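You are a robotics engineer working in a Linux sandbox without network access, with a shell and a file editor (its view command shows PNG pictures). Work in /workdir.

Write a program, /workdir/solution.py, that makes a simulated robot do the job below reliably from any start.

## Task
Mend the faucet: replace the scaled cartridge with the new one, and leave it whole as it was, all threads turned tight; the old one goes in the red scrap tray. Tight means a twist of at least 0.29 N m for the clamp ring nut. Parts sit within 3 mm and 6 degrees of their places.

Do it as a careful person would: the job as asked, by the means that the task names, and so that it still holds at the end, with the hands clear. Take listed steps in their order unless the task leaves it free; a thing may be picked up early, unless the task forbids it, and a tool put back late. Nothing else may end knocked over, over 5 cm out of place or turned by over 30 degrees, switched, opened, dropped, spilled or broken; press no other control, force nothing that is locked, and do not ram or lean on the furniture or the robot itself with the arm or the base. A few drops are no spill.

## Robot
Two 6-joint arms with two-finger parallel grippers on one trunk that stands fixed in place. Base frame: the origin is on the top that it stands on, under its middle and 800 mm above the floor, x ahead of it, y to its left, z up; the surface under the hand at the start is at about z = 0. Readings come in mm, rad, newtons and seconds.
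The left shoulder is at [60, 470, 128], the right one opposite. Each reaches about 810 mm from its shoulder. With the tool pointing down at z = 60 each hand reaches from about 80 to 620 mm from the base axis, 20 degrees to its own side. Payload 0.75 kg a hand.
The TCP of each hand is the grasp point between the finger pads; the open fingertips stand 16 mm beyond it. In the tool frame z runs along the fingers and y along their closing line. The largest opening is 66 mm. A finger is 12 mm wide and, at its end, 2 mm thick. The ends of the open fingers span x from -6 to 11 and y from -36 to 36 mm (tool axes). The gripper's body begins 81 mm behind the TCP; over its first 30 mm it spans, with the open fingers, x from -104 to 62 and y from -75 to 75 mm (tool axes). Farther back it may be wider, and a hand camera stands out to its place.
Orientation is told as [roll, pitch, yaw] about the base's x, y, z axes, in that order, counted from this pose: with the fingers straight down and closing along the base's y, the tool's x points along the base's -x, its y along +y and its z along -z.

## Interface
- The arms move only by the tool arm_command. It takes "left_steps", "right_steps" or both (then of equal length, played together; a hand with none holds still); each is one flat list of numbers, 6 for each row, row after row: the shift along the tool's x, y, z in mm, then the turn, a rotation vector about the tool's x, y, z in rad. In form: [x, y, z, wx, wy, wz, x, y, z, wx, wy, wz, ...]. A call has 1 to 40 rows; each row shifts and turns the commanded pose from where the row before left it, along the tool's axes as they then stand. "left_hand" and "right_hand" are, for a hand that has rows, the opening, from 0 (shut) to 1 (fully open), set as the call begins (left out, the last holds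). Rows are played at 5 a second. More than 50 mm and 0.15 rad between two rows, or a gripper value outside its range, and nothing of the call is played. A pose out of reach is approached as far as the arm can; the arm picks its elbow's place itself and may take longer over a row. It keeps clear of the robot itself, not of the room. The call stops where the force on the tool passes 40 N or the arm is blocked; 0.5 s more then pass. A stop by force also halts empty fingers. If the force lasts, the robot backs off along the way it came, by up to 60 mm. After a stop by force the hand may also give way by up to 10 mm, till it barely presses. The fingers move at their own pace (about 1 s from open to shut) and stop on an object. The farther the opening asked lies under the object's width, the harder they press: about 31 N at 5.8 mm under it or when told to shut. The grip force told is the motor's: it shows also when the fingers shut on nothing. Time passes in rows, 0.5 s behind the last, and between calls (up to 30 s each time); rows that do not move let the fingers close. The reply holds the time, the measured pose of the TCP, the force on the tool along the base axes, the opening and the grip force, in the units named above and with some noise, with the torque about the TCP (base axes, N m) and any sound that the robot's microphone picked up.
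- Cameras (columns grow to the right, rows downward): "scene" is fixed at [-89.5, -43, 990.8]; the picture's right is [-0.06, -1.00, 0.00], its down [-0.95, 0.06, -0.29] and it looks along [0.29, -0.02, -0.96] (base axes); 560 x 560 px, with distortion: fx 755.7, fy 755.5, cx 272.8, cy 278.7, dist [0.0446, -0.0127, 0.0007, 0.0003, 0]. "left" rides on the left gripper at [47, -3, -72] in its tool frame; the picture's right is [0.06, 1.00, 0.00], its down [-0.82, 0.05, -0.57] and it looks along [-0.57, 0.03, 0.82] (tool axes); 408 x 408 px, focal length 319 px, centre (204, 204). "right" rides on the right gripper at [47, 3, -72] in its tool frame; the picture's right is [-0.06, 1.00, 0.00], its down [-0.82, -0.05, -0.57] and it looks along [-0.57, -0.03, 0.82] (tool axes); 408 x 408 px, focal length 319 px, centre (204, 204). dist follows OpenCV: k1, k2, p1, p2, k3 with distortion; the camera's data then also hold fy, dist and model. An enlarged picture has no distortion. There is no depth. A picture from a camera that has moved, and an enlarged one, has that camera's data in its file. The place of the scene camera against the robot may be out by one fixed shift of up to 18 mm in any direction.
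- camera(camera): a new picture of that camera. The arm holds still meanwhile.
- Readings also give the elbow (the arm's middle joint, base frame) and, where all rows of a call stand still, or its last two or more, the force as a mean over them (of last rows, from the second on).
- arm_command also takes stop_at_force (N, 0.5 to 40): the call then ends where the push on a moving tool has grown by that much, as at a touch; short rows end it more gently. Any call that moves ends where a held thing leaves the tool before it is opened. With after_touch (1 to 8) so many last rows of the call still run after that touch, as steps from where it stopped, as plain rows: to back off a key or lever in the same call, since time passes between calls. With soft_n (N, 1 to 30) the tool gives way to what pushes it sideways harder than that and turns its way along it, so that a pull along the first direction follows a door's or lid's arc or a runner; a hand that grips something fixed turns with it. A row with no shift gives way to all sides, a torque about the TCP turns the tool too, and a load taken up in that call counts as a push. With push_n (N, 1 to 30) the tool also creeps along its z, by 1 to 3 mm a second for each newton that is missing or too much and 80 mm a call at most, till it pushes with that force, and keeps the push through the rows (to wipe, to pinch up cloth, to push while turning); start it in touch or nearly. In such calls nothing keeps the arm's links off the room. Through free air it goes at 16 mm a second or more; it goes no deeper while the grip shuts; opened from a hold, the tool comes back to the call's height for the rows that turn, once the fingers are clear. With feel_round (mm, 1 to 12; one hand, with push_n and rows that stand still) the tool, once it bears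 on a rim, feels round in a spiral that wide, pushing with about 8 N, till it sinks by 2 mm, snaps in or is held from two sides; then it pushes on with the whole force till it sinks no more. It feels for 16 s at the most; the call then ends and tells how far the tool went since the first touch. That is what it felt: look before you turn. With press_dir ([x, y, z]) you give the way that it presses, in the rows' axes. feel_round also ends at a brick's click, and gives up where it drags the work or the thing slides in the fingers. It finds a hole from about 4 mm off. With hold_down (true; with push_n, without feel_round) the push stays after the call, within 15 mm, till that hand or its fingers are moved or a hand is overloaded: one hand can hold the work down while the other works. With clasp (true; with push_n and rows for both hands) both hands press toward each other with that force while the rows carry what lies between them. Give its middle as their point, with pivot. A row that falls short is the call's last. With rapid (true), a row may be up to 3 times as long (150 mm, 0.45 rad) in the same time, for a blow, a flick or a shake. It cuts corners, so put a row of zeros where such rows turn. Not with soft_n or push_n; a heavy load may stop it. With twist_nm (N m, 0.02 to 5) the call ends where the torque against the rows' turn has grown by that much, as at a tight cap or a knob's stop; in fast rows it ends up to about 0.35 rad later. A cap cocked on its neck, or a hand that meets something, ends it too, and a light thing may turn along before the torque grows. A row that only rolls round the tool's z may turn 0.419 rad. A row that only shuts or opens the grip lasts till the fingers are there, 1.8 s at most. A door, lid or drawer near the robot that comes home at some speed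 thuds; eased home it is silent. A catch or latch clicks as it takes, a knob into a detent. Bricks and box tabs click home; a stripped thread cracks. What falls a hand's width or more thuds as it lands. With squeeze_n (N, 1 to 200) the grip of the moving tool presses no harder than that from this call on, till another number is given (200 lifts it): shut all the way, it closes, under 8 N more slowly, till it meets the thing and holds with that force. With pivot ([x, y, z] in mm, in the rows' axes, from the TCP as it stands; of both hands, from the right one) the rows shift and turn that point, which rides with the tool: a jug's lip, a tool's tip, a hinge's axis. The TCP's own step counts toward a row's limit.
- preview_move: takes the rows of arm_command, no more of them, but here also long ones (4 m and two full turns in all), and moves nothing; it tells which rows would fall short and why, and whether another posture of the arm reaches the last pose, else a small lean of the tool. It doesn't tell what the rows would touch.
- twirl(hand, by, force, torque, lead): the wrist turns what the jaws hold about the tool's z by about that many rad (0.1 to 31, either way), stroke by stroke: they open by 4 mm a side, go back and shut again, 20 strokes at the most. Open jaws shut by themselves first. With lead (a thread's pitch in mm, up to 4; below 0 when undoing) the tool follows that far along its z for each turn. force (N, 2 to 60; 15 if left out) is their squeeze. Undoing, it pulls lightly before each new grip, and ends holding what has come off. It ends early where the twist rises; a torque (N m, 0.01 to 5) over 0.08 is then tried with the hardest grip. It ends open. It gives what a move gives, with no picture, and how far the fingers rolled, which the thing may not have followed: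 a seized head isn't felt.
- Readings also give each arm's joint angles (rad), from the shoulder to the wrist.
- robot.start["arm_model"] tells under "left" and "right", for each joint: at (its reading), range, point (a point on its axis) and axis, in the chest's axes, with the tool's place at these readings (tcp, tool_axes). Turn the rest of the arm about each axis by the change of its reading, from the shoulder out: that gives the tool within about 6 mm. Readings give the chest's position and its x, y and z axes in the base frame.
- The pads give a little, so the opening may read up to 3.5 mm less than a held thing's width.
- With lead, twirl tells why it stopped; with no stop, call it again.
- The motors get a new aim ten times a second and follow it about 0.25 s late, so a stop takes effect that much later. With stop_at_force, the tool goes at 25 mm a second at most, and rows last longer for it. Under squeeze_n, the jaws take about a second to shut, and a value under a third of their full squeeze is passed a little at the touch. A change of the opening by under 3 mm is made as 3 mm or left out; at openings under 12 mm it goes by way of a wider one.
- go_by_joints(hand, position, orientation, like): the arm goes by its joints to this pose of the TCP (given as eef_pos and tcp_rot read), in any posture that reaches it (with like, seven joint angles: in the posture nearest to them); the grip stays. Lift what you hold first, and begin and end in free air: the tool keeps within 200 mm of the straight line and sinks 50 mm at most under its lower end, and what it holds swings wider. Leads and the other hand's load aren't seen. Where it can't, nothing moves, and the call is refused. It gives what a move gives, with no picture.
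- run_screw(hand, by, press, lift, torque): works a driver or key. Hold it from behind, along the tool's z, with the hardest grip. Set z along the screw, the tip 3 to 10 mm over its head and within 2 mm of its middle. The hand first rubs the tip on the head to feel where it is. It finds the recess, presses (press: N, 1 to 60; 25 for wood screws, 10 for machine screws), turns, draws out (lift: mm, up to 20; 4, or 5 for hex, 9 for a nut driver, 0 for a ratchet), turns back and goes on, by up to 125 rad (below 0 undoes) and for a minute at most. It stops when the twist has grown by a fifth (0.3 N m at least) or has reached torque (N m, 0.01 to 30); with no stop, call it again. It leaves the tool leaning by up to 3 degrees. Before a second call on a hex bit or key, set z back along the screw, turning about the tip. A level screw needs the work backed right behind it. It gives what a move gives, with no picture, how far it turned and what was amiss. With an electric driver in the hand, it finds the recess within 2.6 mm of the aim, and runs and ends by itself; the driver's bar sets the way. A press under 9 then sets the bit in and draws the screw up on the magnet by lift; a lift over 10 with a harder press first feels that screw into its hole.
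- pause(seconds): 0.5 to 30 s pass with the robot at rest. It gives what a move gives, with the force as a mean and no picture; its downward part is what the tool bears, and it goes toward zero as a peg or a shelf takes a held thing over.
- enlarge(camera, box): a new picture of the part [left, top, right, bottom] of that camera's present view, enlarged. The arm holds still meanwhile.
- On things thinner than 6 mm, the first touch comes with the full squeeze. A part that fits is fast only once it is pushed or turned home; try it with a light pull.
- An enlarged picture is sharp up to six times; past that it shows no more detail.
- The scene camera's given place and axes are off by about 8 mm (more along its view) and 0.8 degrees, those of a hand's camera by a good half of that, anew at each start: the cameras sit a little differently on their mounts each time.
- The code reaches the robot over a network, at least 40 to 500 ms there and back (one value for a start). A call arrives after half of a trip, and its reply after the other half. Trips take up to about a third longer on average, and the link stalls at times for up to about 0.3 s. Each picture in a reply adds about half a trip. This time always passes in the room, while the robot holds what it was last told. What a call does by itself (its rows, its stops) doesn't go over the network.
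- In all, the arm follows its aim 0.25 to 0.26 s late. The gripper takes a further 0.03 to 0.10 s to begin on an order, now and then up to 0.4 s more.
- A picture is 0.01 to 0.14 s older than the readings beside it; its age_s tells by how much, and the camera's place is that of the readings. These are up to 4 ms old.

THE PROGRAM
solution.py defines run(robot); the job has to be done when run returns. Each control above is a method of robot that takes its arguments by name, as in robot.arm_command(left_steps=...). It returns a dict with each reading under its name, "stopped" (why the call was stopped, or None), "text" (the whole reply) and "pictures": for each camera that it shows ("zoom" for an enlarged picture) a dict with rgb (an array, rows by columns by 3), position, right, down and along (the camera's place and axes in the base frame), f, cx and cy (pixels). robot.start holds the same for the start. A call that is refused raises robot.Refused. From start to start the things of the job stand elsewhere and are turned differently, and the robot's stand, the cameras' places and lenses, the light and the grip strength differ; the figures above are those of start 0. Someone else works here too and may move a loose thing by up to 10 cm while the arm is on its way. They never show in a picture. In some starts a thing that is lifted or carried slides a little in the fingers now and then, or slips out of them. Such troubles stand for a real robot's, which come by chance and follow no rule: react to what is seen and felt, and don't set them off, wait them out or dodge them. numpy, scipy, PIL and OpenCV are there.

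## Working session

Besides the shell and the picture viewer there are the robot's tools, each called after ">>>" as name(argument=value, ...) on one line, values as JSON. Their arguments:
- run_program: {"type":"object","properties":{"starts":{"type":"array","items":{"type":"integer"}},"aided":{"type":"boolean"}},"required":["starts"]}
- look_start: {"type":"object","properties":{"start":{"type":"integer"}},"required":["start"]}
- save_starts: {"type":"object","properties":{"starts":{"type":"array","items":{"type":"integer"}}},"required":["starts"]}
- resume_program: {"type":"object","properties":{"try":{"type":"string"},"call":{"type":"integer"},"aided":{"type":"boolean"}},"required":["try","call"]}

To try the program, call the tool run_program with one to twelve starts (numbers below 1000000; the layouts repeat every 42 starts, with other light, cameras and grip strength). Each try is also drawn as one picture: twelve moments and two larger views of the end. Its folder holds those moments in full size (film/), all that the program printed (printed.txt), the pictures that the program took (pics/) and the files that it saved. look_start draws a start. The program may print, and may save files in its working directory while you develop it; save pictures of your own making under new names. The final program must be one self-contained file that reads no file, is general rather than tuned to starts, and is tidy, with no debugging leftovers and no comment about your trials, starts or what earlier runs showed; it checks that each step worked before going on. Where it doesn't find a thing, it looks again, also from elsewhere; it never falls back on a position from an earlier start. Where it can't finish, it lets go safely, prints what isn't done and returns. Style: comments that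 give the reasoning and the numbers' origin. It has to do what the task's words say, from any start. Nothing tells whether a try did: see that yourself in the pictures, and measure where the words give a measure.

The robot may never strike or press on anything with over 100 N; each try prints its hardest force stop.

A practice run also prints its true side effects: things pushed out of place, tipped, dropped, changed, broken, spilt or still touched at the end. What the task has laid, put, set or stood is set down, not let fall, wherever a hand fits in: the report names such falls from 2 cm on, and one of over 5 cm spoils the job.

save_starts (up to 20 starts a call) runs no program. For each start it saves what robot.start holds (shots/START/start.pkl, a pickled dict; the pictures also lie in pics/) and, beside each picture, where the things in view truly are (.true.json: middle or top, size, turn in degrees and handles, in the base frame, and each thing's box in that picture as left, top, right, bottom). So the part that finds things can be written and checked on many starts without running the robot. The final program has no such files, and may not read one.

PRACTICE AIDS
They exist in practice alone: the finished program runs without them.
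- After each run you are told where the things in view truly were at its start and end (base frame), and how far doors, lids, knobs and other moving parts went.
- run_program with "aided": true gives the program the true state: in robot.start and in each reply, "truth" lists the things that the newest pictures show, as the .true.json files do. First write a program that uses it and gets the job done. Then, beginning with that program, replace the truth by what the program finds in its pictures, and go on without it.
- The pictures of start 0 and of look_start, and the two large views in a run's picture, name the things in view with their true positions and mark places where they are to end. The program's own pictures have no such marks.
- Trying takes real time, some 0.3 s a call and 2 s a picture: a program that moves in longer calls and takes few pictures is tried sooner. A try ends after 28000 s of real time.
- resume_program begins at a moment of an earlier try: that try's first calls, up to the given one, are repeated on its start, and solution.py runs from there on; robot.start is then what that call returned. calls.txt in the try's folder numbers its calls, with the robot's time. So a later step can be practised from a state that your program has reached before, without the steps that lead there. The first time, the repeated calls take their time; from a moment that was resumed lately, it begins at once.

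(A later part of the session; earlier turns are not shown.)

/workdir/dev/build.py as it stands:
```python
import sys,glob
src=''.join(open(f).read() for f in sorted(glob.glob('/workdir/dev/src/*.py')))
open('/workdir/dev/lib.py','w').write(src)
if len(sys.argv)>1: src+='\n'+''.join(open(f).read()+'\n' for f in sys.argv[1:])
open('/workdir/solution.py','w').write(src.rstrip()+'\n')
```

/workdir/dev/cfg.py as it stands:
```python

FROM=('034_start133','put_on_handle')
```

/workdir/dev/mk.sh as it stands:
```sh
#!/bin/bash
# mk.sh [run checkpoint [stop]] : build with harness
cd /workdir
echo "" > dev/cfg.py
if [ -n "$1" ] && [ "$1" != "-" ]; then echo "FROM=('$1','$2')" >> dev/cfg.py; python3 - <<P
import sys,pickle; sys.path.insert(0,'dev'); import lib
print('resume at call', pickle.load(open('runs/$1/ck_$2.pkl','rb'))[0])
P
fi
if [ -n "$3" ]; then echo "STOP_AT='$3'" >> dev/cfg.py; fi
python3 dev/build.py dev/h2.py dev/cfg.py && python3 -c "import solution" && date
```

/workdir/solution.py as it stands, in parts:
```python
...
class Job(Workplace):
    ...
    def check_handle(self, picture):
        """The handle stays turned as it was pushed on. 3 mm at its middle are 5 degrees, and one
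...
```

>>> run_program(starts=[2105,2106,2107,2108,2109,2110,2111,2112,2113,2114,2128,2133])

```text
start 2105: the program ran to its end; ended at 861 s after 431 calls; force stops 0; side effects: none; picture: runs/038_start2105/film.png
truly, at the start (base frame, mm): new cartridge middle [230.0, 191.0, 46.0], turned -106.0 degrees; dome cover middle [250.0, 0.0, 102.0], turned -90.0 degrees; faucet handle middle [250.0, -34.0, 136.0], turned -90.0 degrees; scrap top [350.0, -230.0, 13.0], turned -90.0 degrees; faucet body middle [250.0, -28.0, 52.0], turned -90.0 degrees; red scrap tray middle [350.0, -230.0, 23.0], turned -90.0 degrees; blue work board middle [290.0, -10.0, 13.0], turned -90.0 degrees; faucet leaflet middle [533.0, -10.0, 133.0], turned -90.0 degrees; measuring jug middle [520.0, 320.0, 73.0], turned 140.0 degrees; new toilet roll middle [560.0, -320.0, 57.0], turned 0.0 degrees; check stamp middle [450.0, -410.0, 35.0], turned -90.0 degrees
truly, at the end (base frame, mm): clamp ring nut middle [250.0, 0.0, 98.0], turned -71.0 degrees; dome cover middle [250.0, 0.0, 102.0], turned -90.0 degrees; faucet handle middle [250.0, -33.0, 136.0], turned -90.0 degrees; scaled cartridge middle [351.0, -229.0, 50.0], turned -90.0 degrees; scrap top [350.0, -230.0, 13.0], turned -90.0 degrees; cleaning check card middle [280.0, -490.0, 0.0], turned -88.0 degrees; check stamp middle [450.0, -410.0, 35.0], turned -90.0 degrees; red scrap tray middle [350.0, -230.0, 23.0], turned -90.0 degrees; measuring jug middle [520.0, 320.0, 73.0], turned 140.0 degrees; ink pad middle [464.0, -575.0, 7.0], turned 0.0 degrees; new toilet roll middle [560.0, -320.0, 57.0], turned 0.0 degrees; night light middle [625.0, -510.0, 163.0], turned -90.0 degrees; ink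 pad lid middle [535.0, -575.0, 2.0], turned to 180.0 degrees (shut 0.0, open 180.0)
truly, parts that move: ink pad lid turns from 0 (shut) to 180 (open) degrees: 180 at the start, 180 to 180 on the way, 180 at the end
The nut is tight: 0.39 N m after 3.1 turns.
The faucet is mended.

start 2106: the program ran to its end; ended at 1037 s after 514 calls; force stops 0; side effects: none; picture: runs/038_start2106/film.png
truly, at the start (base frame, mm): new cartridge middle [224.0, 230.0, 46.0], turned -175.0 degrees; dome cover middle [250.0, 0.0, 102.0], turned -90.0 degrees; faucet handle middle [250.0, -34.0, 136.0], turned -90.0 degrees; scrap top [350.0, -230.0, 13.0], turned -90.0 degrees; red scrap tray middle [350.0, -230.0, 23.0], turned -90.0 degrees; faucet body middle [250.0, -28.0, 52.0], turned -90.0 degrees; blue work board middle [290.0, -10.0, 13.0], turned -90.0 degrees; faucet leaflet middle [533.0, -10.0, 133.0], turned -90.0 degrees; new toilet roll middle [560.0, -320.0, 57.0], turned 0.0 degrees; check stamp middle [450.0, -410.0, 35.0], turned -90.0 degrees; measuring jug middle [520.0, 320.0, 73.0], turned 140.0 degrees; cleaning check card middle [280.0, -490.0, 0.0], turned -88.0 degrees; glass cleaner spray trigger middle [513.0, 465.0, 225.0], turned to -0.0 degrees (shut 0.0, open 20.0); tissue box middle [550.0, -70.0, 646.0], turned -90.0 degrees
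truly, at the end (base frame, mm): clamp ring nut middle [250.0, 0.0, 98.0], turned -77.0 degrees; dome cover middle [250.0, 0.0, 102.0], turned -90.0 degrees; faucet handle middle [250.0, -33.0, 136.0], turned -90.0 degrees; scaled cartridge middle [352.0, -228.0, 50.0], turned -90.0 degrees; scrap top [350.0, -230.0, 13.0], turned -90.0 degrees; glass cleaner spray trigger middle [513.0, 465.0, 225.0], turned to -0.0 degrees (shut 0.0, open 20.0); bathroom cleaner spray trigger middle [473.0, 585.0, 225.0], turned to -0.0 degrees (shut 0.0, open 20.0); mug middle [350.0, 520.0, 48.0], turned 0.0 degrees; cleaning check card middle [280.0, -490.0, 0.0], turned -88.0 degrees; check stamp middle [450.0, -410.0, 35.0], turned -90.0 degrees; bathroom cleaner spray middle [510.0, 585.0, 135.0], turned 0.0 degrees; glass cleaner spray middle [550.0, 465.0, 135.0], turned 0.0 degrees; red scrap tray middle [350.0, -230.0, 23.0], turned -90.0 degrees; measuring jug middle [520.0, 320.0, 73.0], turned 140.0 degrees; ink pad middle [464.0, -575.0, 7.0], turned 0.0 degrees; wall soap dispenser push pad middle [556.0, 690.0, 262.0], slid to -0.0 (shut 0.0, open 12.0)
truly, parts that move: glass cleaner spray trigger turns from 0 (shut) to 20 (open) degrees: -0 at the start, -0 to -0 on the way, -0 at the end; bathroom cleaner spray trigger turns from 0 (shut) to 20 (open) degrees: -0 at the start, -0 to -0 on the way, -0 at the end; wall soap dispenser push pad slides from 0 (shut) to 12 (open) mm: -0 at the start, -0 to -0 on the way, -0 at the end; ink pad lid turns from 0 (shut) to 180 (open) degrees: 180 at the start, 180 to 180 on the way, 180 at the end
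The nut is tight: 0.41 N m after 3.1 turns.
The faucet is mended.

start 2107: the program ran to its end; ended at 1050 s after 468 calls; force stops 0; side effects: none; picture: runs/038_start2107/film.png
truly, at the start (base frame, mm): new cartridge middle [264.0, 160.0, 46.0], turned 19.0 degrees; dome cover middle [250.0, 0.0, 102.0], turned -90.0 degrees; faucet handle middle [250.0, -34.0, 136.0], turned -90.0 degrees; scrap top [350.0, -230.0, 13.0], turned -90.0 degrees; red scrap tray middle [350.0, -230.0, 23.0], turned -90.0 degrees; faucet body middle [250.0, -28.0, 52.0], turned -90.0 degrees; blue work board middle [290.0, -10.0, 13.0], turned -90.0 degrees; faucet leaflet middle [533.0, -10.0, 133.0], turned -90.0 degrees; measuring jug middle [520.0, 320.0, 73.0], turned 140.0 degrees; new toilet roll middle [560.0, -320.0, 57.0], turned 0.0 degrees; check stamp middle [450.0, -410.0, 35.0], turned -90.0 degrees; cleaning check card middle [280.0, -490.0, 0.0], turned -88.0 degrees
truly, at the end (base frame, mm): new cartridge middle [251.0, -1.0, 98.0], turned -91.0 degrees; clamp ring nut middle [250.0, 0.0, 98.0], turned -66.0 degrees; dome cover middle [250.0, 0.0, 102.0], turned -90.0 degrees; faucet handle middle [250.0, -33.0, 136.0], turned -90.0 degrees; scaled cartridge middle [352.0, -229.0, 50.0], turned -90.0 degrees; scrap top [350.0, -230.0, 13.0], turned -90.0 degrees; cleaning check card middle [280.0, -490.0, 0.0], turned -88.0 degrees; check stamp middle [450.0, -410.0, 35.0], turned -90.0 degrees; red scrap tray middle [350.0, -230.0, 23.0], turned -90.0 degrees; measuring jug middle [520.0, 320.0, 73.0], turned 140.0 degrees; ink pad middle [464.0, -575.0, 7.0], turned 0.0 degrees; new toilet roll middle [560.0, -320.0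, 57.0], turned 0.0 degrees; ink pad lid middle [535.0, -575.0, 2.0], turned to 180.0 degrees (shut 0.0, open 180.0)
truly, parts that move: ink pad lid turns from 0 (shut) to 180 (open) degrees: 180 at the start, 180 to 180 on the way, 180 at the end
The nut is tight: 0.52 N m after 3.1 turns.
While trying to put on the handle: the handle slipped out of the fingers.
The faucet is mended.

start 2108: the program ran to its end; ended at 948 s after 447 calls; force stops 0; side effects: none; picture: runs/038_start2108/film.png
truly, at the start (base frame, mm): new cartridge middle [179.0, 168.0, 46.0], turned 49.0 degrees; dome cover middle [200.0, 50.0, 102.0], turned -90.0 degrees; faucet handle middle [200.0, 16.0, 136.0], turned -90.0 degrees; scrap top [300.0, -180.0, 13.0], turned -90.0 degrees; faucet body middle [200.0, 22.0, 52.0], turned -90.0 degrees; red scrap tray middle [300.0, -180.0, 23.0], turned -90.0 degrees; blue work board middle [240.0, 40.0, 13.0], turned -90.0 degrees; faucet leaflet middle [483.0, 40.0, 133.0], turned -90.0 degrees; measuring jug middle [470.0, 370.0, 73.0], turned 140.0 degrees; new toilet roll middle [510.0, -270.0, 57.0], turned 0.0 degrees; check stamp middle [400.0, -360.0, 35.0], turned -90.0 degrees; glass cleaner spray middle [500.0, 515.0, 135.0], turned 0.0 degrees
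truly, at the end (base frame, mm): dome cover middle [200.0, 50.0, 102.0], turned -90.0 degrees; faucet handle middle [200.0, 17.0, 136.0], turned -90.0 degrees; scaled cartridge middle [301.0, -177.0, 50.0], turned -89.0 degrees; scrap top [300.0, -180.0, 13.0], turned -90.0 degrees; cleaning check card middle [230.0, -440.0, 0.0], turned -88.0 degrees; check stamp middle [400.0, -360.0, 35.0], turned -90.0 degrees; measuring jug middle [470.0, 370.0, 73.0], turned 140.0 degrees; ink pad middle [414.0, -525.0, 7.0], turned 0.0 degrees; red scrap tray middle [300.0, -180.0, 23.0], turned -90.0 degrees; ink pad lid middle [485.0, -525.0, 2.0], turned to 180.0 degrees (shut 0.0, open 180.0); new toilet roll middle [510.0, -270.0, 57.0], turned 0.0 degrees
truly, parts that move: ink pad lid turns from 0 (shut) to 180 (open) degrees: 180 at the start, 180 to 180 on the way, 180 at the end
While trying to put on the clamp ring nut: the clamp ring nut slipped out of the fingers.
The nut is tight: 0.41 N m after 3.1 turns.
The faucet is mended.

start 2109: the program ran to its end; ended at 797 s after 439 calls; force stops 0; side effects: none; picture: runs/038_start2109/film.png
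truly, at the start (base frame, mm): new cartridge middle [159.0, 211.0, 46.0], turned -167.0 degrees; dome cover middle [250.0, 50.0, 102.0], turned -90.0 degrees; faucet handle middle [250.0, 16.0, 136.0], turned -90.0 degrees; scrap top [350.0, -180.0, 13.0], turned -90.0 degrees; faucet body middle [250.0, 22.0, 52.0], turned -90.0 degrees; blue work board middle [290.0, 40.0, 13.0], turned -90.0 degrees; red scrap tray middle [350.0, -180.0, 23.0], turned -90.0 degrees; faucet leaflet middle [533.0, 40.0, 133.0], turned -90.0 degrees; measuring jug middle [520.0, 370.0, 73.0], turned 140.0 degrees; new toilet roll middle [560.0, -270.0, 57.0], turned 0.0 degrees; check stamp middle [450.0, -360.0, 35.0], turned -90.0 degrees
truly, at the end (base frame, mm): dome cover middle [250.0, 51.0, 102.0], turned -90.0 degrees; faucet handle middle [250.0, 17.0, 136.0], turned -90.0 degrees; scaled cartridge middle [351.0, -181.0, 50.0], turned -90.0 degrees; scrap top [350.0, -180.0, 13.0], turned -90.0 degrees; cleaning check card middle [280.0, -440.0, 0.0], turned -88.0 degrees; mug middle [350.0, 570.0, 48.0], turned 0.0 degrees; check stamp middle [450.0, -360.0, 35.0], turned -90.0 degrees; measuring jug middle [520.0, 370.0, 73.0], turned 140.0 degrees; ink pad middle [464.0, -525.0, 7.0], turned 0.0 degrees; glass cleaner spray middle [550.0, 515.0, 135.0], turned 0.0 degrees; bathroom cleaner spray middle [510.0, 635.0, 135.0], turned 0.0 degrees; red scrap tray middle [350.0, -180.0, 23.0], turned -90.0 degrees; ink pad lid middle [535.0, -525.0, 2.0], turned to 180.0 degrees (shut 0.0, open 180.0); new toilet roll middle [560.0, -270.0, 57.0], turned 0.0 degrees; sponge middle [320.0, 770.0, 16.0]
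truly, parts that move: ink pad lid turns from 0 (shut) to 180 (open) degrees: 180 at the start, 180 to 180 on the way, 180 at the end
The nut is tight: 0.45 N m after 3.1 turns.
The faucet is mended.

start 2110: the program ran to its end; ended at 926 s after 462 calls; force stops 0; side effects: none; picture: runs/038_start2110/film.png
truly, at the start (base frame, mm): new cartridge middle [249.0, 144.0, 46.0], turned 105.0 degrees; dome cover middle [200.0, 50.0, 102.0], turned -90.0 degrees; faucet handle middle [200.0, 16.0, 136.0], turned -90.0 degrees; scrap top [300.0, -180.0, 13.0], turned -90.0 degrees; faucet body middle [200.0, 22.0, 52.0], turned -90.0 degrees; red scrap tray middle [300.0, -180.0, 23.0], turned -90.0 degrees; blue work board middle [240.0, 40.0, 13.0], turned -90.0 degrees; faucet leaflet middle [483.0, 40.0, 133.0], turned -90.0 degrees; measuring jug middle [470.0, 370.0, 73.0], turned 140.0 degrees; new toilet roll middle [510.0, -270.0, 57.0], turned 0.0 degrees; check stamp middle [400.0, -360.0, 35.0], turned -90.0 degrees
truly, at the end (base frame, mm): dome cover middle [200.0, 51.0, 102.0], turned -90.0 degrees; faucet handle middle [200.0, 17.0, 136.0], turned -91.0 degrees; scaled cartridge middle [303.0, -173.0, 50.0], turned -90.0 degrees; scrap top [300.0, -179.0, 13.0], turned -90.0 degrees; cleaning check card middle [230.0, -440.0, 0.0], turned -88.0 degrees; check stamp middle [400.0, -360.0, 35.0], turned -90.0 degrees; ink pad middle [414.0, -525.0, 7.0], turned 0.0 degrees; night light middle [575.0, -460.0, 163.0], turned -90.0 degrees; red scrap tray middle [300.0, -179.0, 23.0], turned -90.0 degrees; ink pad lid middle [485.0, -525.0, 2.0], turned to 180.0 degrees (shut 0.0, open 180.0); new toilet roll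 middle [510.0, -270.0, 57.0], turned 0.0 degrees
truly, parts that move: ink pad lid turns from 0 (shut) to 180 (open) degrees: 180 at the start, 180 to 180 on the way, 180 at the end
While trying to put the scaled cartridge in the tray: the scaled cartridge is not in the tray.
The nut is tight: 0.42 N m after 3.1 turns.
The faucet is mended.

start 2111: the program ran to its end; ended at 753 s after 417 calls; force stops 0; side effects: none; picture: runs/038_start2111/film.png
truly, at the start (base frame, mm): new cartridge middle [340.0, 166.0, 46.0], turned 139.0 degrees; dome cover middle [250.0, 100.0, 102.0], turned -90.0 degrees; faucet handle middle [250.0, 66.0, 136.0], turned -90.0 degrees; scrap top [350.0, -130.0, 13.0], turned -90.0 degrees; faucet body middle [250.0, 72.0, 52.0], turned -90.0 degrees; red scrap tray middle [350.0, -130.0, 23.0], turned -90.0 degrees; blue work board middle [290.0, 90.0, 13.0], turned -90.0 degrees; faucet leaflet middle [533.0, 90.0, 133.0], turned -90.0 degrees; measuring jug middle [520.0, 420.0, 73.0], turned 140.0 degrees; new toilet roll middle [560.0, -220.0, 57.0], turned 0.0 degrees; glass cleaner spray trigger middle [513.0, 565.0, 225.0], turned to -0.0 degrees (shut 0.0, open 20.0)
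truly, at the end (base frame, mm): dome cover middle [250.0, 100.0, 102.0], turned -90.0 degrees; faucet handle middle [250.0, 67.0, 136.0], turned -90.0 degrees; scaled cartridge middle [354.0, -129.0, 50.0], turned -91.0 degrees; scrap top [350.0, -130.0, 13.0], turned -90.0 degrees; cleaning check card middle [280.0, -390.0, 0.0], turned -88.0 degrees; glass cleaner spray trigger middle [513.0, 565.0, 225.0], turned to -0.0 degrees (shut 0.0, open 20.0); mug middle [350.0, 620.0, 48.0], turned 0.0 degrees; check stamp middle [450.0, -310.0, 35.0], turned -90.0 degrees; measuring jug middle [520.0, 420.0, 73.0], turned 140.0 degrees; ink pad middle [464.0, -475.0, 7.0], turned 0.0 degrees; glass cleaner spray middle [550.0, 565.0, 135.0], turned 0.0 degrees; ink pad lid middle [535.0, -475.0, 2.0], turned to 180.0 degrees (shut 0.0, open 180.0); bathroom cleaner spray middle [510.0, 685.0, 135.0], turned 0.0 degrees; red scrap tray middle [350.0, -130.0, 23.0], turned -90.0 degrees; faucet body middle [250.0, 72.0, 52.0], turned -90.0 degrees; new toilet roll middle [560.0, -220.0, 57.0], turned 0.0 degrees
truly, parts that move: glass cleaner spray trigger turns from 0 (shut) to 20 (open) degrees: -0 at the start, -0 to -0 on the way, -0 at the end; ink pad lid turns from 0 (shut) to 180 (open) degrees: 180 at the start, 180 to 180 on the way, 180 at the end; bathroom cleaner spray trigger turns from 0 (shut) to 20 (open) degrees: -0 at the start, -0 to -0 on the way, -0 at the end
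The nut is tight: 0.38 N m after 3.1 turns.
The faucet is mended.

start 2112: the program ran to its end; ended at 785 s after 417 calls; force stops 0; side effects: none; picture: runs/038_start2112/film.png
truly, at the start (base frame, mm): new cartridge middle [225.0, 257.0, 46.0], turned 92.0 degrees; dome cover middle [200.0, 50.0, 102.0], turned -90.0 degrees; faucet handle middle [200.0, 16.0, 136.0], turned -90.0 degrees; scrap top [300.0, -180.0, 13.0], turned -90.0 degrees; faucet body middle [200.0, 22.0, 52.0], turned -90.0 degrees; red scrap tray middle [300.0, -180.0, 23.0], turned -90.0 degrees; blue work board middle [240.0, 40.0, 13.0], turned -90.0 degrees; faucet leaflet middle [483.0, 40.0, 133.0], turned -90.0 degrees; measuring jug middle [470.0, 370.0, 73.0], turned 140.0 degrees; new toilet roll middle [510.0, -270.0, 57.0], turned 0.0 degrees; glass cleaner spray middle [500.0, 515.0, 135.0], turned 0.0 degrees; mug middle [300.0, 570.0, 48.0], turned 0.0 degrees
truly, at the end (base frame, mm): dome cover middle [200.0, 50.0, 102.0], turned -90.0 degrees; faucet handle middle [200.0, 17.0, 136.0], turned -91.0 degrees; scaled cartridge middle [302.0, -176.0, 50.0], turned -91.0 degrees; scrap top [300.0, -180.0, 13.0], turned -90.0 degrees; mug middle [300.0, 570.0, 48.0], turned 0.0 degrees; cleaning check card middle [230.0, -440.0, 0.0], turned -88.0 degrees; check stamp middle [400.0, -360.0, 35.0], turned -90.0 degrees; measuring jug middle [470.0, 370.0, 73.0], turned 140.0 degrees; glass cleaner spray middle [500.0, 515.0, 135.0], turned 0.0 degrees; ink pad middle [414.0, -525.0, 7.0], turned 0.0 degrees; bathroom cleaner spray middle [460.0, 635.0, 135.0], turned 0.0 degrees; red scrap tray middle [300.0, -180.0, 23.0], turned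 -90.0 degrees; new toilet roll middle [510.0, -270.0, 57.0], turned 0.0 degrees; ink pad lid middle [485.0, -525.0, 2.0], turned to 180.0 degrees (shut 0.0, open 180.0)
truly, parts that move: ink pad lid turns from 0 (shut) to 180 (open) degrees: 180 at the start, 180 to 180 on the way, 180 at the end
The nut is tight: 0.44 N m after 3.1 turns.
The faucet is mended.

start 2113: the program ran to its end; ended at 760 s after 425 calls; force stops 0; side effects: none; picture: runs/038_start2113/film.png
truly, at the start (base frame, mm): new cartridge middle [193.0, 170.0, 46.0], turned -127.0 degrees; dome cover middle [200.0, 50.0, 102.0], turned -90.0 degrees; faucet handle middle [200.0, 16.0, 136.0], turned -90.0 degrees; scrap top [300.0, -180.0, 13.0], turned -90.0 degrees; red scrap tray middle [300.0, -180.0, 23.0], turned -90.0 degrees; faucet leaflet middle [483.0, 40.0, 133.0], turned -90.0 degrees; faucet body middle [200.0, 22.0, 52.0], turned -90.0 degrees; blue work board middle [240.0, 40.0, 13.0], turned -90.0 degrees; new toilet roll middle [510.0, -270.0, 57.0], turned 0.0 degrees; measuring jug middle [470.0, 370.0, 73.0], turned 140.0 degrees; glass cleaner spray middle [500.0, 515.0, 135.0], turned 0.0 degrees; cleaning check card middle [230.0, -440.0, 0.0], turned -88.0 degrees
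truly, at the end (base frame, mm): dome cover middle [200.0, 52.0, 102.0], turned -89.0 degrees; faucet handle middle [200.0, 18.0, 136.0], turned -89.0 degrees; scaled cartridge middle [301.0, -180.0, 50.0], turned -90.0 degrees; scrap top [300.0, -179.0, 13.0], turned -90.0 degrees; mug middle [300.0, 570.0, 48.0], turned 0.0 degrees; cleaning check card middle [230.0, -440.0, 0.0], turned -88.0 degrees; check stamp middle [400.0, -360.0, 35.0], turned -90.0 degrees; measuring jug middle [470.0, 370.0, 73.0], turned 140.0 degrees; glass cleaner spray middle [500.0, 515.0, 135.0], turned 0.0 degrees; ink pad middle [414.0, -525.0, 7.0], turned 0.0 degrees; bathroom cleaner spray middle [460.0, 635.0, 135.0], turned 0.0 degrees; red scrap tray middle [300.0, -179.0, 23.0], turned -90.0 degrees; ink pad lid middle [485.0, -525.0, 2.0], turned to 180.0 degrees (shut 0.0, open 180.0); new toilet roll middle [510.0, -270.0, 57.0], turned 0.0 degrees; sponge middle [270.0, 770.0, 16.0]
truly, parts that move: ink pad lid turns from 0 (shut) to 180 (open) degrees: 180 at the start, 180 to 180 on the way, 180 at the end
The nut is tight: 0.49 N m after 3.1 turns.
The faucet is mended.

start 2114: the program ran to its end; ended at 894 s after 398 calls; force stops 0; side effects: none; picture: runs/038_start2114/film.png
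truly, at the start (base frame, mm): new cartridge middle [292.0, 131.0, 46.0], turned 25.0 degrees; dome cover middle [200.0, 50.0, 102.0], turned -90.0 degrees; faucet handle middle [200.0, 16.0, 136.0], turned -90.0 degrees; scrap top [300.0, -180.0, 13.0], turned -90.0 degrees; red scrap tray middle [300.0, -180.0, 23.0], turned -90.0 degrees; faucet leaflet middle [483.0, 40.0, 133.0], turned -90.0 degrees; faucet body middle [200.0, 22.0, 52.0], turned -90.0 degrees; blue work board middle [240.0, 40.0, 13.0], turned -90.0 degrees; new toilet roll middle [510.0, -270.0, 57.0], turned 0.0 degrees; measuring jug middle [470.0, 370.0, 73.0], turned 140.0 degrees; check stamp middle [400.0, -360.0, 35.0], turned -90.0 degrees; cleaning check card middle [230.0, -440.0, 0.0], turned -88.0 degrees; glass cleaner spray middle [500.0, 515.0, 135.0], turned 0.0 degrees
truly, at the end (base frame, mm): dome cover middle [200.0, 50.0, 102.0], turned -90.0 degrees; faucet handle middle [200.0, 17.0, 136.0], turned -90.0 degrees; scaled cartridge middle [300.0, -178.0, 50.0], turned -89.0 degrees; scrap top [300.0, -179.0, 13.0], turned -90.0 degrees; cleaning check card middle [230.0, -440.0, 0.0], turned -88.0 degrees; check stamp middle [400.0, -360.0, 35.0], turned -90.0 degrees; measuring jug middle [470.0, 370.0, 73.0], turned 140.0 degrees; glass cleaner spray middle [500.0, 515.0, 135.0], turned 0.0 degrees; ink pad middle [414.0, -525.0, 7.0], turned 0.0 degrees; red scrap tray middle [300.0, -179.0, 23.0], turned -90.0 degrees; ink pad lid middle [485.0, -525.0, 2.0], turned to 180.0 degrees (shut 0.0, open 180.0); new toilet roll middle [510.0, -270.0, 57.0], turned 0.0 degrees
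truly, parts that move: ink pad lid turns from 0 (shut) to 180 (open) degrees: 180 at the start, 180 to 180 on the way, 180 at the end
The nut is tight: 0.44 N m after 3.0 turns.
The faucet is mended.

start 2128: the program ran to its end; ended at 1078 s after 526 calls; force stops 0; side effects: none; picture: runs/038_start2128/film.png
truly, at the start (base frame, mm): new cartridge middle [60.0, 51.0, 18.0], turned 71.0 degrees; dome cover middle [200.0, 0.0, 102.0], turned -90.0 degrees; faucet handle middle [200.0, -34.0, 136.0], turned -90.0 degrees; scrap top [300.0, -230.0, 13.0], turned -90.0 degrees; red scrap tray middle [300.0, -230.0, 23.0], turned -90.0 degrees; faucet body middle [200.0, -28.0, 52.0], turned -90.0 degrees; blue work board middle [240.0, -10.0, 13.0], turned -90.0 degrees; faucet leaflet middle [483.0, -10.0, 133.0], turned -90.0 degrees; new toilet roll middle [510.0, -320.0, 57.0], turned 0.0 degrees; check stamp middle [400.0, -410.0, 35.0], turned -90.0 degrees; measuring jug middle [470.0, 320.0, 73.0], turned 140.0 degrees; cleaning check card middle [230.0, -490.0, 0.0], turned -88.0 degrees; ink pad lid middle [485.0, -575.0, 2.0], turned to 180.0 degrees (shut 0.0, open 180.0)
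truly, at the end (base frame, mm): clamp ring nut middle [200.0, 0.0, 98.0], turned -80.0 degrees; dome cover middle [200.0, 0.0, 102.0], turned -91.0 degrees; faucet handle middle [200.0, -33.0, 136.0], turned -90.0 degrees; scaled cartridge middle [302.0, -226.0, 50.0], turned -91.0 degrees; scrap top [300.0, -229.0, 13.0], turned -90.0 degrees; cleaning check card middle [230.0, -490.0, 0.0], turned -88.0 degrees; check stamp middle [400.0, -410.0, 35.0], turned -90.0 degrees; measuring jug middle [470.0, 320.0, 73.0], turned 140.0 degrees; red scrap tray middle [300.0, -229.0, 23.0], turned -90.0 degrees; ink pad middle [414.0, -575.0, 7.0], turned 0.0 degrees; new toilet roll middle [510.0, -320.0, 57.0], turned 0.0 degrees
truly, parts that move: ink pad lid turns from 0 (shut) to 180 (open) degrees: 180 at the start, 180 to 180 on the way, 180 at the end
While trying to put in the new cartridge: the left arm was stopped: a pose was out of its reach.
The nut is tight: 0.41 N m after 3.1 turns.
The faucet is mended.

start 2133: the program ran to its end; ended at 928 s after 482 calls; force stops 0; side effects: none; picture: runs/038_start2133/film.png
truly, at the start (base frame, mm): new cartridge middle [56.0, 55.0, 16.0], turned 75.0 degrees; dome cover middle [200.0, -50.0, 102.0], turned -90.0 degrees; faucet handle middle [200.0, -84.0, 136.0], turned -90.0 degrees; scrap top [300.0, -280.0, 13.0], turned -90.0 degrees; bathroom cleaner spray trigger middle [423.0, 535.0, 225.0], turned to -0.0 degrees (shut 0.0, open 20.0); glass cleaner spray trigger middle [463.0, 415.0, 225.0], turned to -0.0 degrees (shut 0.0, open 20.0); wall soap dispenser push pad middle [506.0, 640.0, 262.0], slid to -0.0 (shut 0.0, open 12.0); mug middle [300.0, 470.0, 48.0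], turned 0.0 degrees; bathroom cleaner spray middle [460.0, 535.0, 135.0], turned 0.0 degrees; glass cleaner spray middle [500.0, 415.0, 135.0], turned 0.0 degrees; red scrap tray middle [300.0, -280.0, 23.0], turned -90.0 degrees; faucet body middle [200.0, -78.0, 52.0], turned -90.0 degrees; faucet leaflet middle [483.0, -60.0, 133.0], turned -90.0 degrees; blue work board middle [240.0, -60.0, 13.0], turned -90.0 degrees; sponge middle [270.0, 670.0, 16.0]; measuring jug middle [470.0, 270.0, 73.0], turned 140.0 degrees
truly, at the end (base frame, mm): new cartridge middle [200.0, -51.0, 98.0], turned -90.0 degrees; dome cover middle [200.0, -50.0, 102.0], turned -90.0 degrees; faucet handle middle [200.0, -84.0, 136.0], turned -91.0 degrees; scaled cartridge middle [299.0, -279.0, 50.0], turned -90.0 degrees; scrap top [300.0, -280.0, 13.0], turned -90.0 degrees; bathroom cleaner spray trigger middle [423.0, 535.0, 225.0], turned to -0.0 degrees (shut 0.0, open 20.0); glass cleaner spray trigger middle [463.0, 415.0, 225.0], turned to -0.0 degrees (shut 0.0, open 20.0); mug middle [300.0, 470.0, 48.0], turned 0.0 degrees; check stamp middle [400.0, -460.0, 35.0], turned -90.0 degrees; bathroom cleaner spray middle [460.0, 535.0, 135.0], turned 0.0 degrees; cleaning check card middle [230.0, -540.0, 0.0], turned -88.0 degrees; red scrap tray middle [300.0, -280.0, 23.0], turned -90.0 degrees; glass cleaner spray middle [500.0, 415.0, 135.0], turned 0.0 degrees; wall soap dispenser push pad middle [506.0, 640.0, 262.0], slid to -0.0 (shut 0.0, open 12.0); new toilet roll middle [510.0, -370.0, 57.0], turned 0.0 degrees; sponge middle [270.0, 670.0, 16.0]
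truly, parts that move: bathroom cleaner spray trigger turns from 0 (shut) to 20 (open) degrees: -0 at the start, -0 to -0 on the way, -0 at the end; glass cleaner spray trigger turns from 0 (shut) to 20 (open) degrees: -0 at the start, -0 to -0 on the way, -0 at the end; wall soap dispenser push pad slides from 0 (shut) to 12 (open) mm: -0 at the start, -0 to -0 on the way, -0 at the end; ink pad lid turns from 0 (shut) to 180 (open) degrees: 180 at the start, 180 to 180 on the way, 180 at the end
The nut is tight: 0.40 N m after 3.1 turns.
The faucet is mended.
```

```bash
cd /workdir && cp solution.py dev/solution_038.py
dev/mk.sh
```

```text
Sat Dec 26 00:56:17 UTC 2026
```

>>> run_program(starts=[2110,2128], aided=true)

```text
start 2110: the program ran to its end; ended at 919 s after 460 calls; force stops 0; side effects: none; picture: runs/039_start2110/film.png
truly, at the start (base frame, mm): new cartridge middle [249.0, 144.0, 46.0], turned 105.0 degrees; dome cover middle [200.0, 50.0, 102.0], turned -90.0 degrees; faucet handle middle [200.0, 16.0, 136.0], turned -90.0 degrees; scrap top [300.0, -180.0, 13.0], turned -90.0 degrees; faucet body middle [200.0, 22.0, 52.0], turned -90.0 degrees; red scrap tray middle [300.0, -180.0, 23.0], turned -90.0 degrees; blue work board middle [240.0, 40.0, 13.0], turned -90.0 degrees; faucet leaflet middle [483.0, 40.0, 133.0], turned -90.0 degrees; measuring jug middle [470.0, 370.0, 73.0], turned 140.0 degrees; new toilet roll middle [510.0, -270.0, 57.0], turned 0.0 degrees; check stamp middle [400.0, -360.0, 35.0], turned -90.0 degrees
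truly, at the end (base frame, mm): dome cover middle [200.0, 50.0, 102.0], turned -90.0 degrees; faucet handle middle [200.0, 17.0, 136.0], turned -90.0 degrees; scaled cartridge middle [302.0, -171.0, 50.0], turned -90.0 degrees; scrap top [300.0, -179.0, 13.0], turned -90.0 degrees; cleaning check card middle [230.0, -440.0, 0.0], turned -88.0 degrees; check stamp middle [400.0, -360.0, 35.0], turned -90.0 degrees; ink pad middle [414.0, -525.0, 7.0], turned 0.0 degrees; night light middle [575.0, -460.0, 163.0], turned -90.0 degrees; red scrap tray middle [300.0, -179.0, 23.0], turned -90.0 degrees; ink pad lid middle [485.0, -525.0, 2.0], turned to 180.0 degrees (shut 0.0, open 180.0); new toilet roll middle [510.0, -270.0, 57.0], turned 0.0 degrees
truly, parts that move: ink pad lid turns from 0 (shut) to 180 (open) degrees: 180 at the start, 180 to 180 on the way, 180 at the end
[216] While trying to put the scaled cartridge in the tray: the scaled cartridge is not in the tray.
[394] The nut is tight: 0.43 N m after 3.0 turns.
[460] The faucet is mended.

start 2128: the program ran to its end; ended at 976 s after 493 calls; force stops 0; side effects: none; picture: runs/039_start2128/film.png
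truly, at the start (base frame, mm): new cartridge middle [60.0, 51.0, 18.0], turned 71.0 degrees; dome cover middle [200.0, 0.0, 102.0], turned -90.0 degrees; faucet handle middle [200.0, -34.0, 136.0], turned -90.0 degrees; scrap top [300.0, -230.0, 13.0], turned -90.0 degrees; red scrap tray middle [300.0, -230.0, 23.0], turned -90.0 degrees; faucet body middle [200.0, -28.0, 52.0], turned -90.0 degrees; blue work board middle [240.0, -10.0, 13.0], turned -90.0 degrees; faucet leaflet middle [483.0, -10.0, 133.0], turned -90.0 degrees; new toilet roll middle [510.0, -320.0, 57.0], turned 0.0 degrees; check stamp middle [400.0, -410.0, 35.0], turned -90.0 degrees; measuring jug middle [470.0, 320.0, 73.0], turned 140.0 degrees; cleaning check card middle [230.0, -490.0, 0.0], turned -88.0 degrees; ink pad lid middle [485.0, -575.0, 2.0], turned to 180.0 degrees (shut 0.0, open 180.0)
truly, at the end (base frame, mm): clamp ring nut middle [200.0, 1.0, 98.0], turned -65.0 degrees; dome cover middle [200.0, 1.0, 102.0], turned -90.0 degrees; faucet handle middle [200.0, -33.0, 136.0], turned -90.0 degrees; scaled cartridge middle [300.0, -226.0, 50.0], turned -90.0 degrees; scrap top [300.0, -229.0, 13.0], turned -90.0 degrees; cleaning check card middle [230.0, -490.0, 0.0], turned -88.0 degrees; check stamp middle [400.0, -410.0, 35.0], turned -90.0 degrees; measuring jug middle [470.0, 320.0, 73.0], turned 140.0 degrees; red scrap tray middle [300.0, -229.0, 23.0], turned -90.0 degrees; ink pad middle [414.0, -575.0, 7.0], turned 0.0 degrees; new toilet roll middle [510.0, -320.0, 57.0], turned 0.0 degrees
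truly, parts that move: ink pad lid turns from 0 (shut) to 180 (open) degrees: 180 at the start, 180 to 180 on the way, 180 at the end; glass cleaner spray trigger turns from 0 (shut) to 20 (open) degrees: -0 at the start, -0 to -0 on the way, -0 at the end
[416] The nut is tight: 0.39 N m after 3.1 turns.
[493] The faucet is mended.
```

```bash
cd /workdir && sed -n '/== scrap/,/== put_on_new/p' runs/039_start2110/trace.txt | grep -E "confirm|PRINT|take" | cut -c1-150 | head -24; echo; grep -B9 -A3 "out of its reach" runs/039_start2128/trace.txt | cut -c1-190
```

```text
 183   426 take scaled cartridge True  r [ -0.    0.8 134.5] y90 l11.6 w7.9 F[-0.1  2.   0.4] M-0.02 grip 33.2 to [ 100.2 -226.2   13. ] b-0 t0
 191   439 confirm scrap tray False q0.25 [ 100.2 -227.9    9. ] b1 t0 | true c[ 100. -230.   23.] b0 t0 (mine c[ 100.2 -227.9   23. ])
 194   445 confirm scrap tray True q0.40 [ 100.2 -226.6    9. ] b1 t0 | true c[ 100. -230.   23.] b0 t0 (mine c[ 100.2 -226.6   23. ])
 196   452 confirm scrap tray False q0.26 [ 100.2 -226.6    9. ] b1 t0 | true c[ 100. -230.   23.] b0 t0 (mine c[ 100.2 -226.6   23. ])
 199   458 confirm scrap tray True q0.39 [ 100.2 -226.4    9. ] b1 t0 | true c[ 100. -230.   23.] b0 t0 (mine c[ 100.2 -226.4   23. ])
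 201   464 confirm scrap tray False q0.27 [ 100.2 -226.4    9. ] b1 t0 | true c[ 100. -230.   23.] b0 t0 (mine c[ 100.2 -226.4   23. ])
 204   471 confirm scrap tray True q0.38 [ 100.1 -226.3    9. ] b1 t0 | true c[ 100. -230.   23.] b0 t0 (mine c[ 100.1 -226.3   23. ])
 206   477 confirm scrap tray False q0.24 [ 100.1 -226.3    9. ] b1 t0 | true c[ 100. -230.   23.] b0 t0 (mine c[ 100.1 -226.3   23. ])
 209   484 confirm scrap tray True q0.39 [ 100.2 -226.5    9. ] b1 t0 | true c[ 100. -230.   23.] b0 t0 (mine c[ 100.2 -226.5   23. ])
 211   490 confirm scrap tray False q0.26 [ 100.2 -226.5    9. ] b1 t0 | true c[ 100. -230.   23.] b0 t0 (mine c[ 100.2 -226.5   23. ])
 214   497 confirm scrap tray True q0.38 [ 100.1 -226.6    9. ] b1 t0 | true c[ 100. -230.   23.] b0 t0 (mine c[ 100.1 -226.6   23. ])
 216   503 confirm scrap tray False q0.27 [ 100.1 -226.6    9. ] b1 t0 | true c[ 100. -230.   23.] b0 t0 (mine c[ 100.1 -226.6   23. ])
 216   503 PRINT While trying to put the scaled cartridge in the tray: the scaled cartridge is not in the tray.
 220   510 confirm scrap tray True q0.38 [ 100.2 -226.5    9. ] b1 t0 | true c[ 100. -230.   23.] b0 t0 (mine c[ 100.2 -226.5   23. ])
 222   517 confirm scrap tray False q0.27 [ 100.2 -226.5    9. ] b1 t0 | true c[ 100. -230.   23.] b0 t0 (mine c[ 100.2 -226.5   23. ])
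 225   524 confirm scrap tray True q0.40 [ 100.2 -226.4    9. ] b1 t0 | true c[ 100. -230.   23.] b0 t0 (mine c[ 100.2 -226.4   23. ])
 227   530 confirm scrap tray False q0.27 [ 100.2 -226.4    9. ] b1 t0 | true c[ 100. -230.   23.] b0 t0 (mine c[ 100.2 -226.4   23. ])
 230   536 confirm scrap tray True q0.39 [ 100.2 -226.6    9. ] b1 t0 | true c[ 100. -230.   23.] b0 t0 (mine c[ 100.2 -226.6   23. ])
 232   543 confirm scrap tray True q0.29 [  99.2 -230.9    9. ] b1 t0 | true c[ 100. -230.   23.] b0 t0 (mine c[  99.2 -230.9   23. ])
 244   557 confirm scaled cartridge True q0.41 [ 101.3 -221.5   13. ] b-0 t0 | true c[ 102. -222.   50.] b0 t0 (mine c[ 101.3 -223.1   49.8])
 460   919 PRINT The faucet is mended.
```

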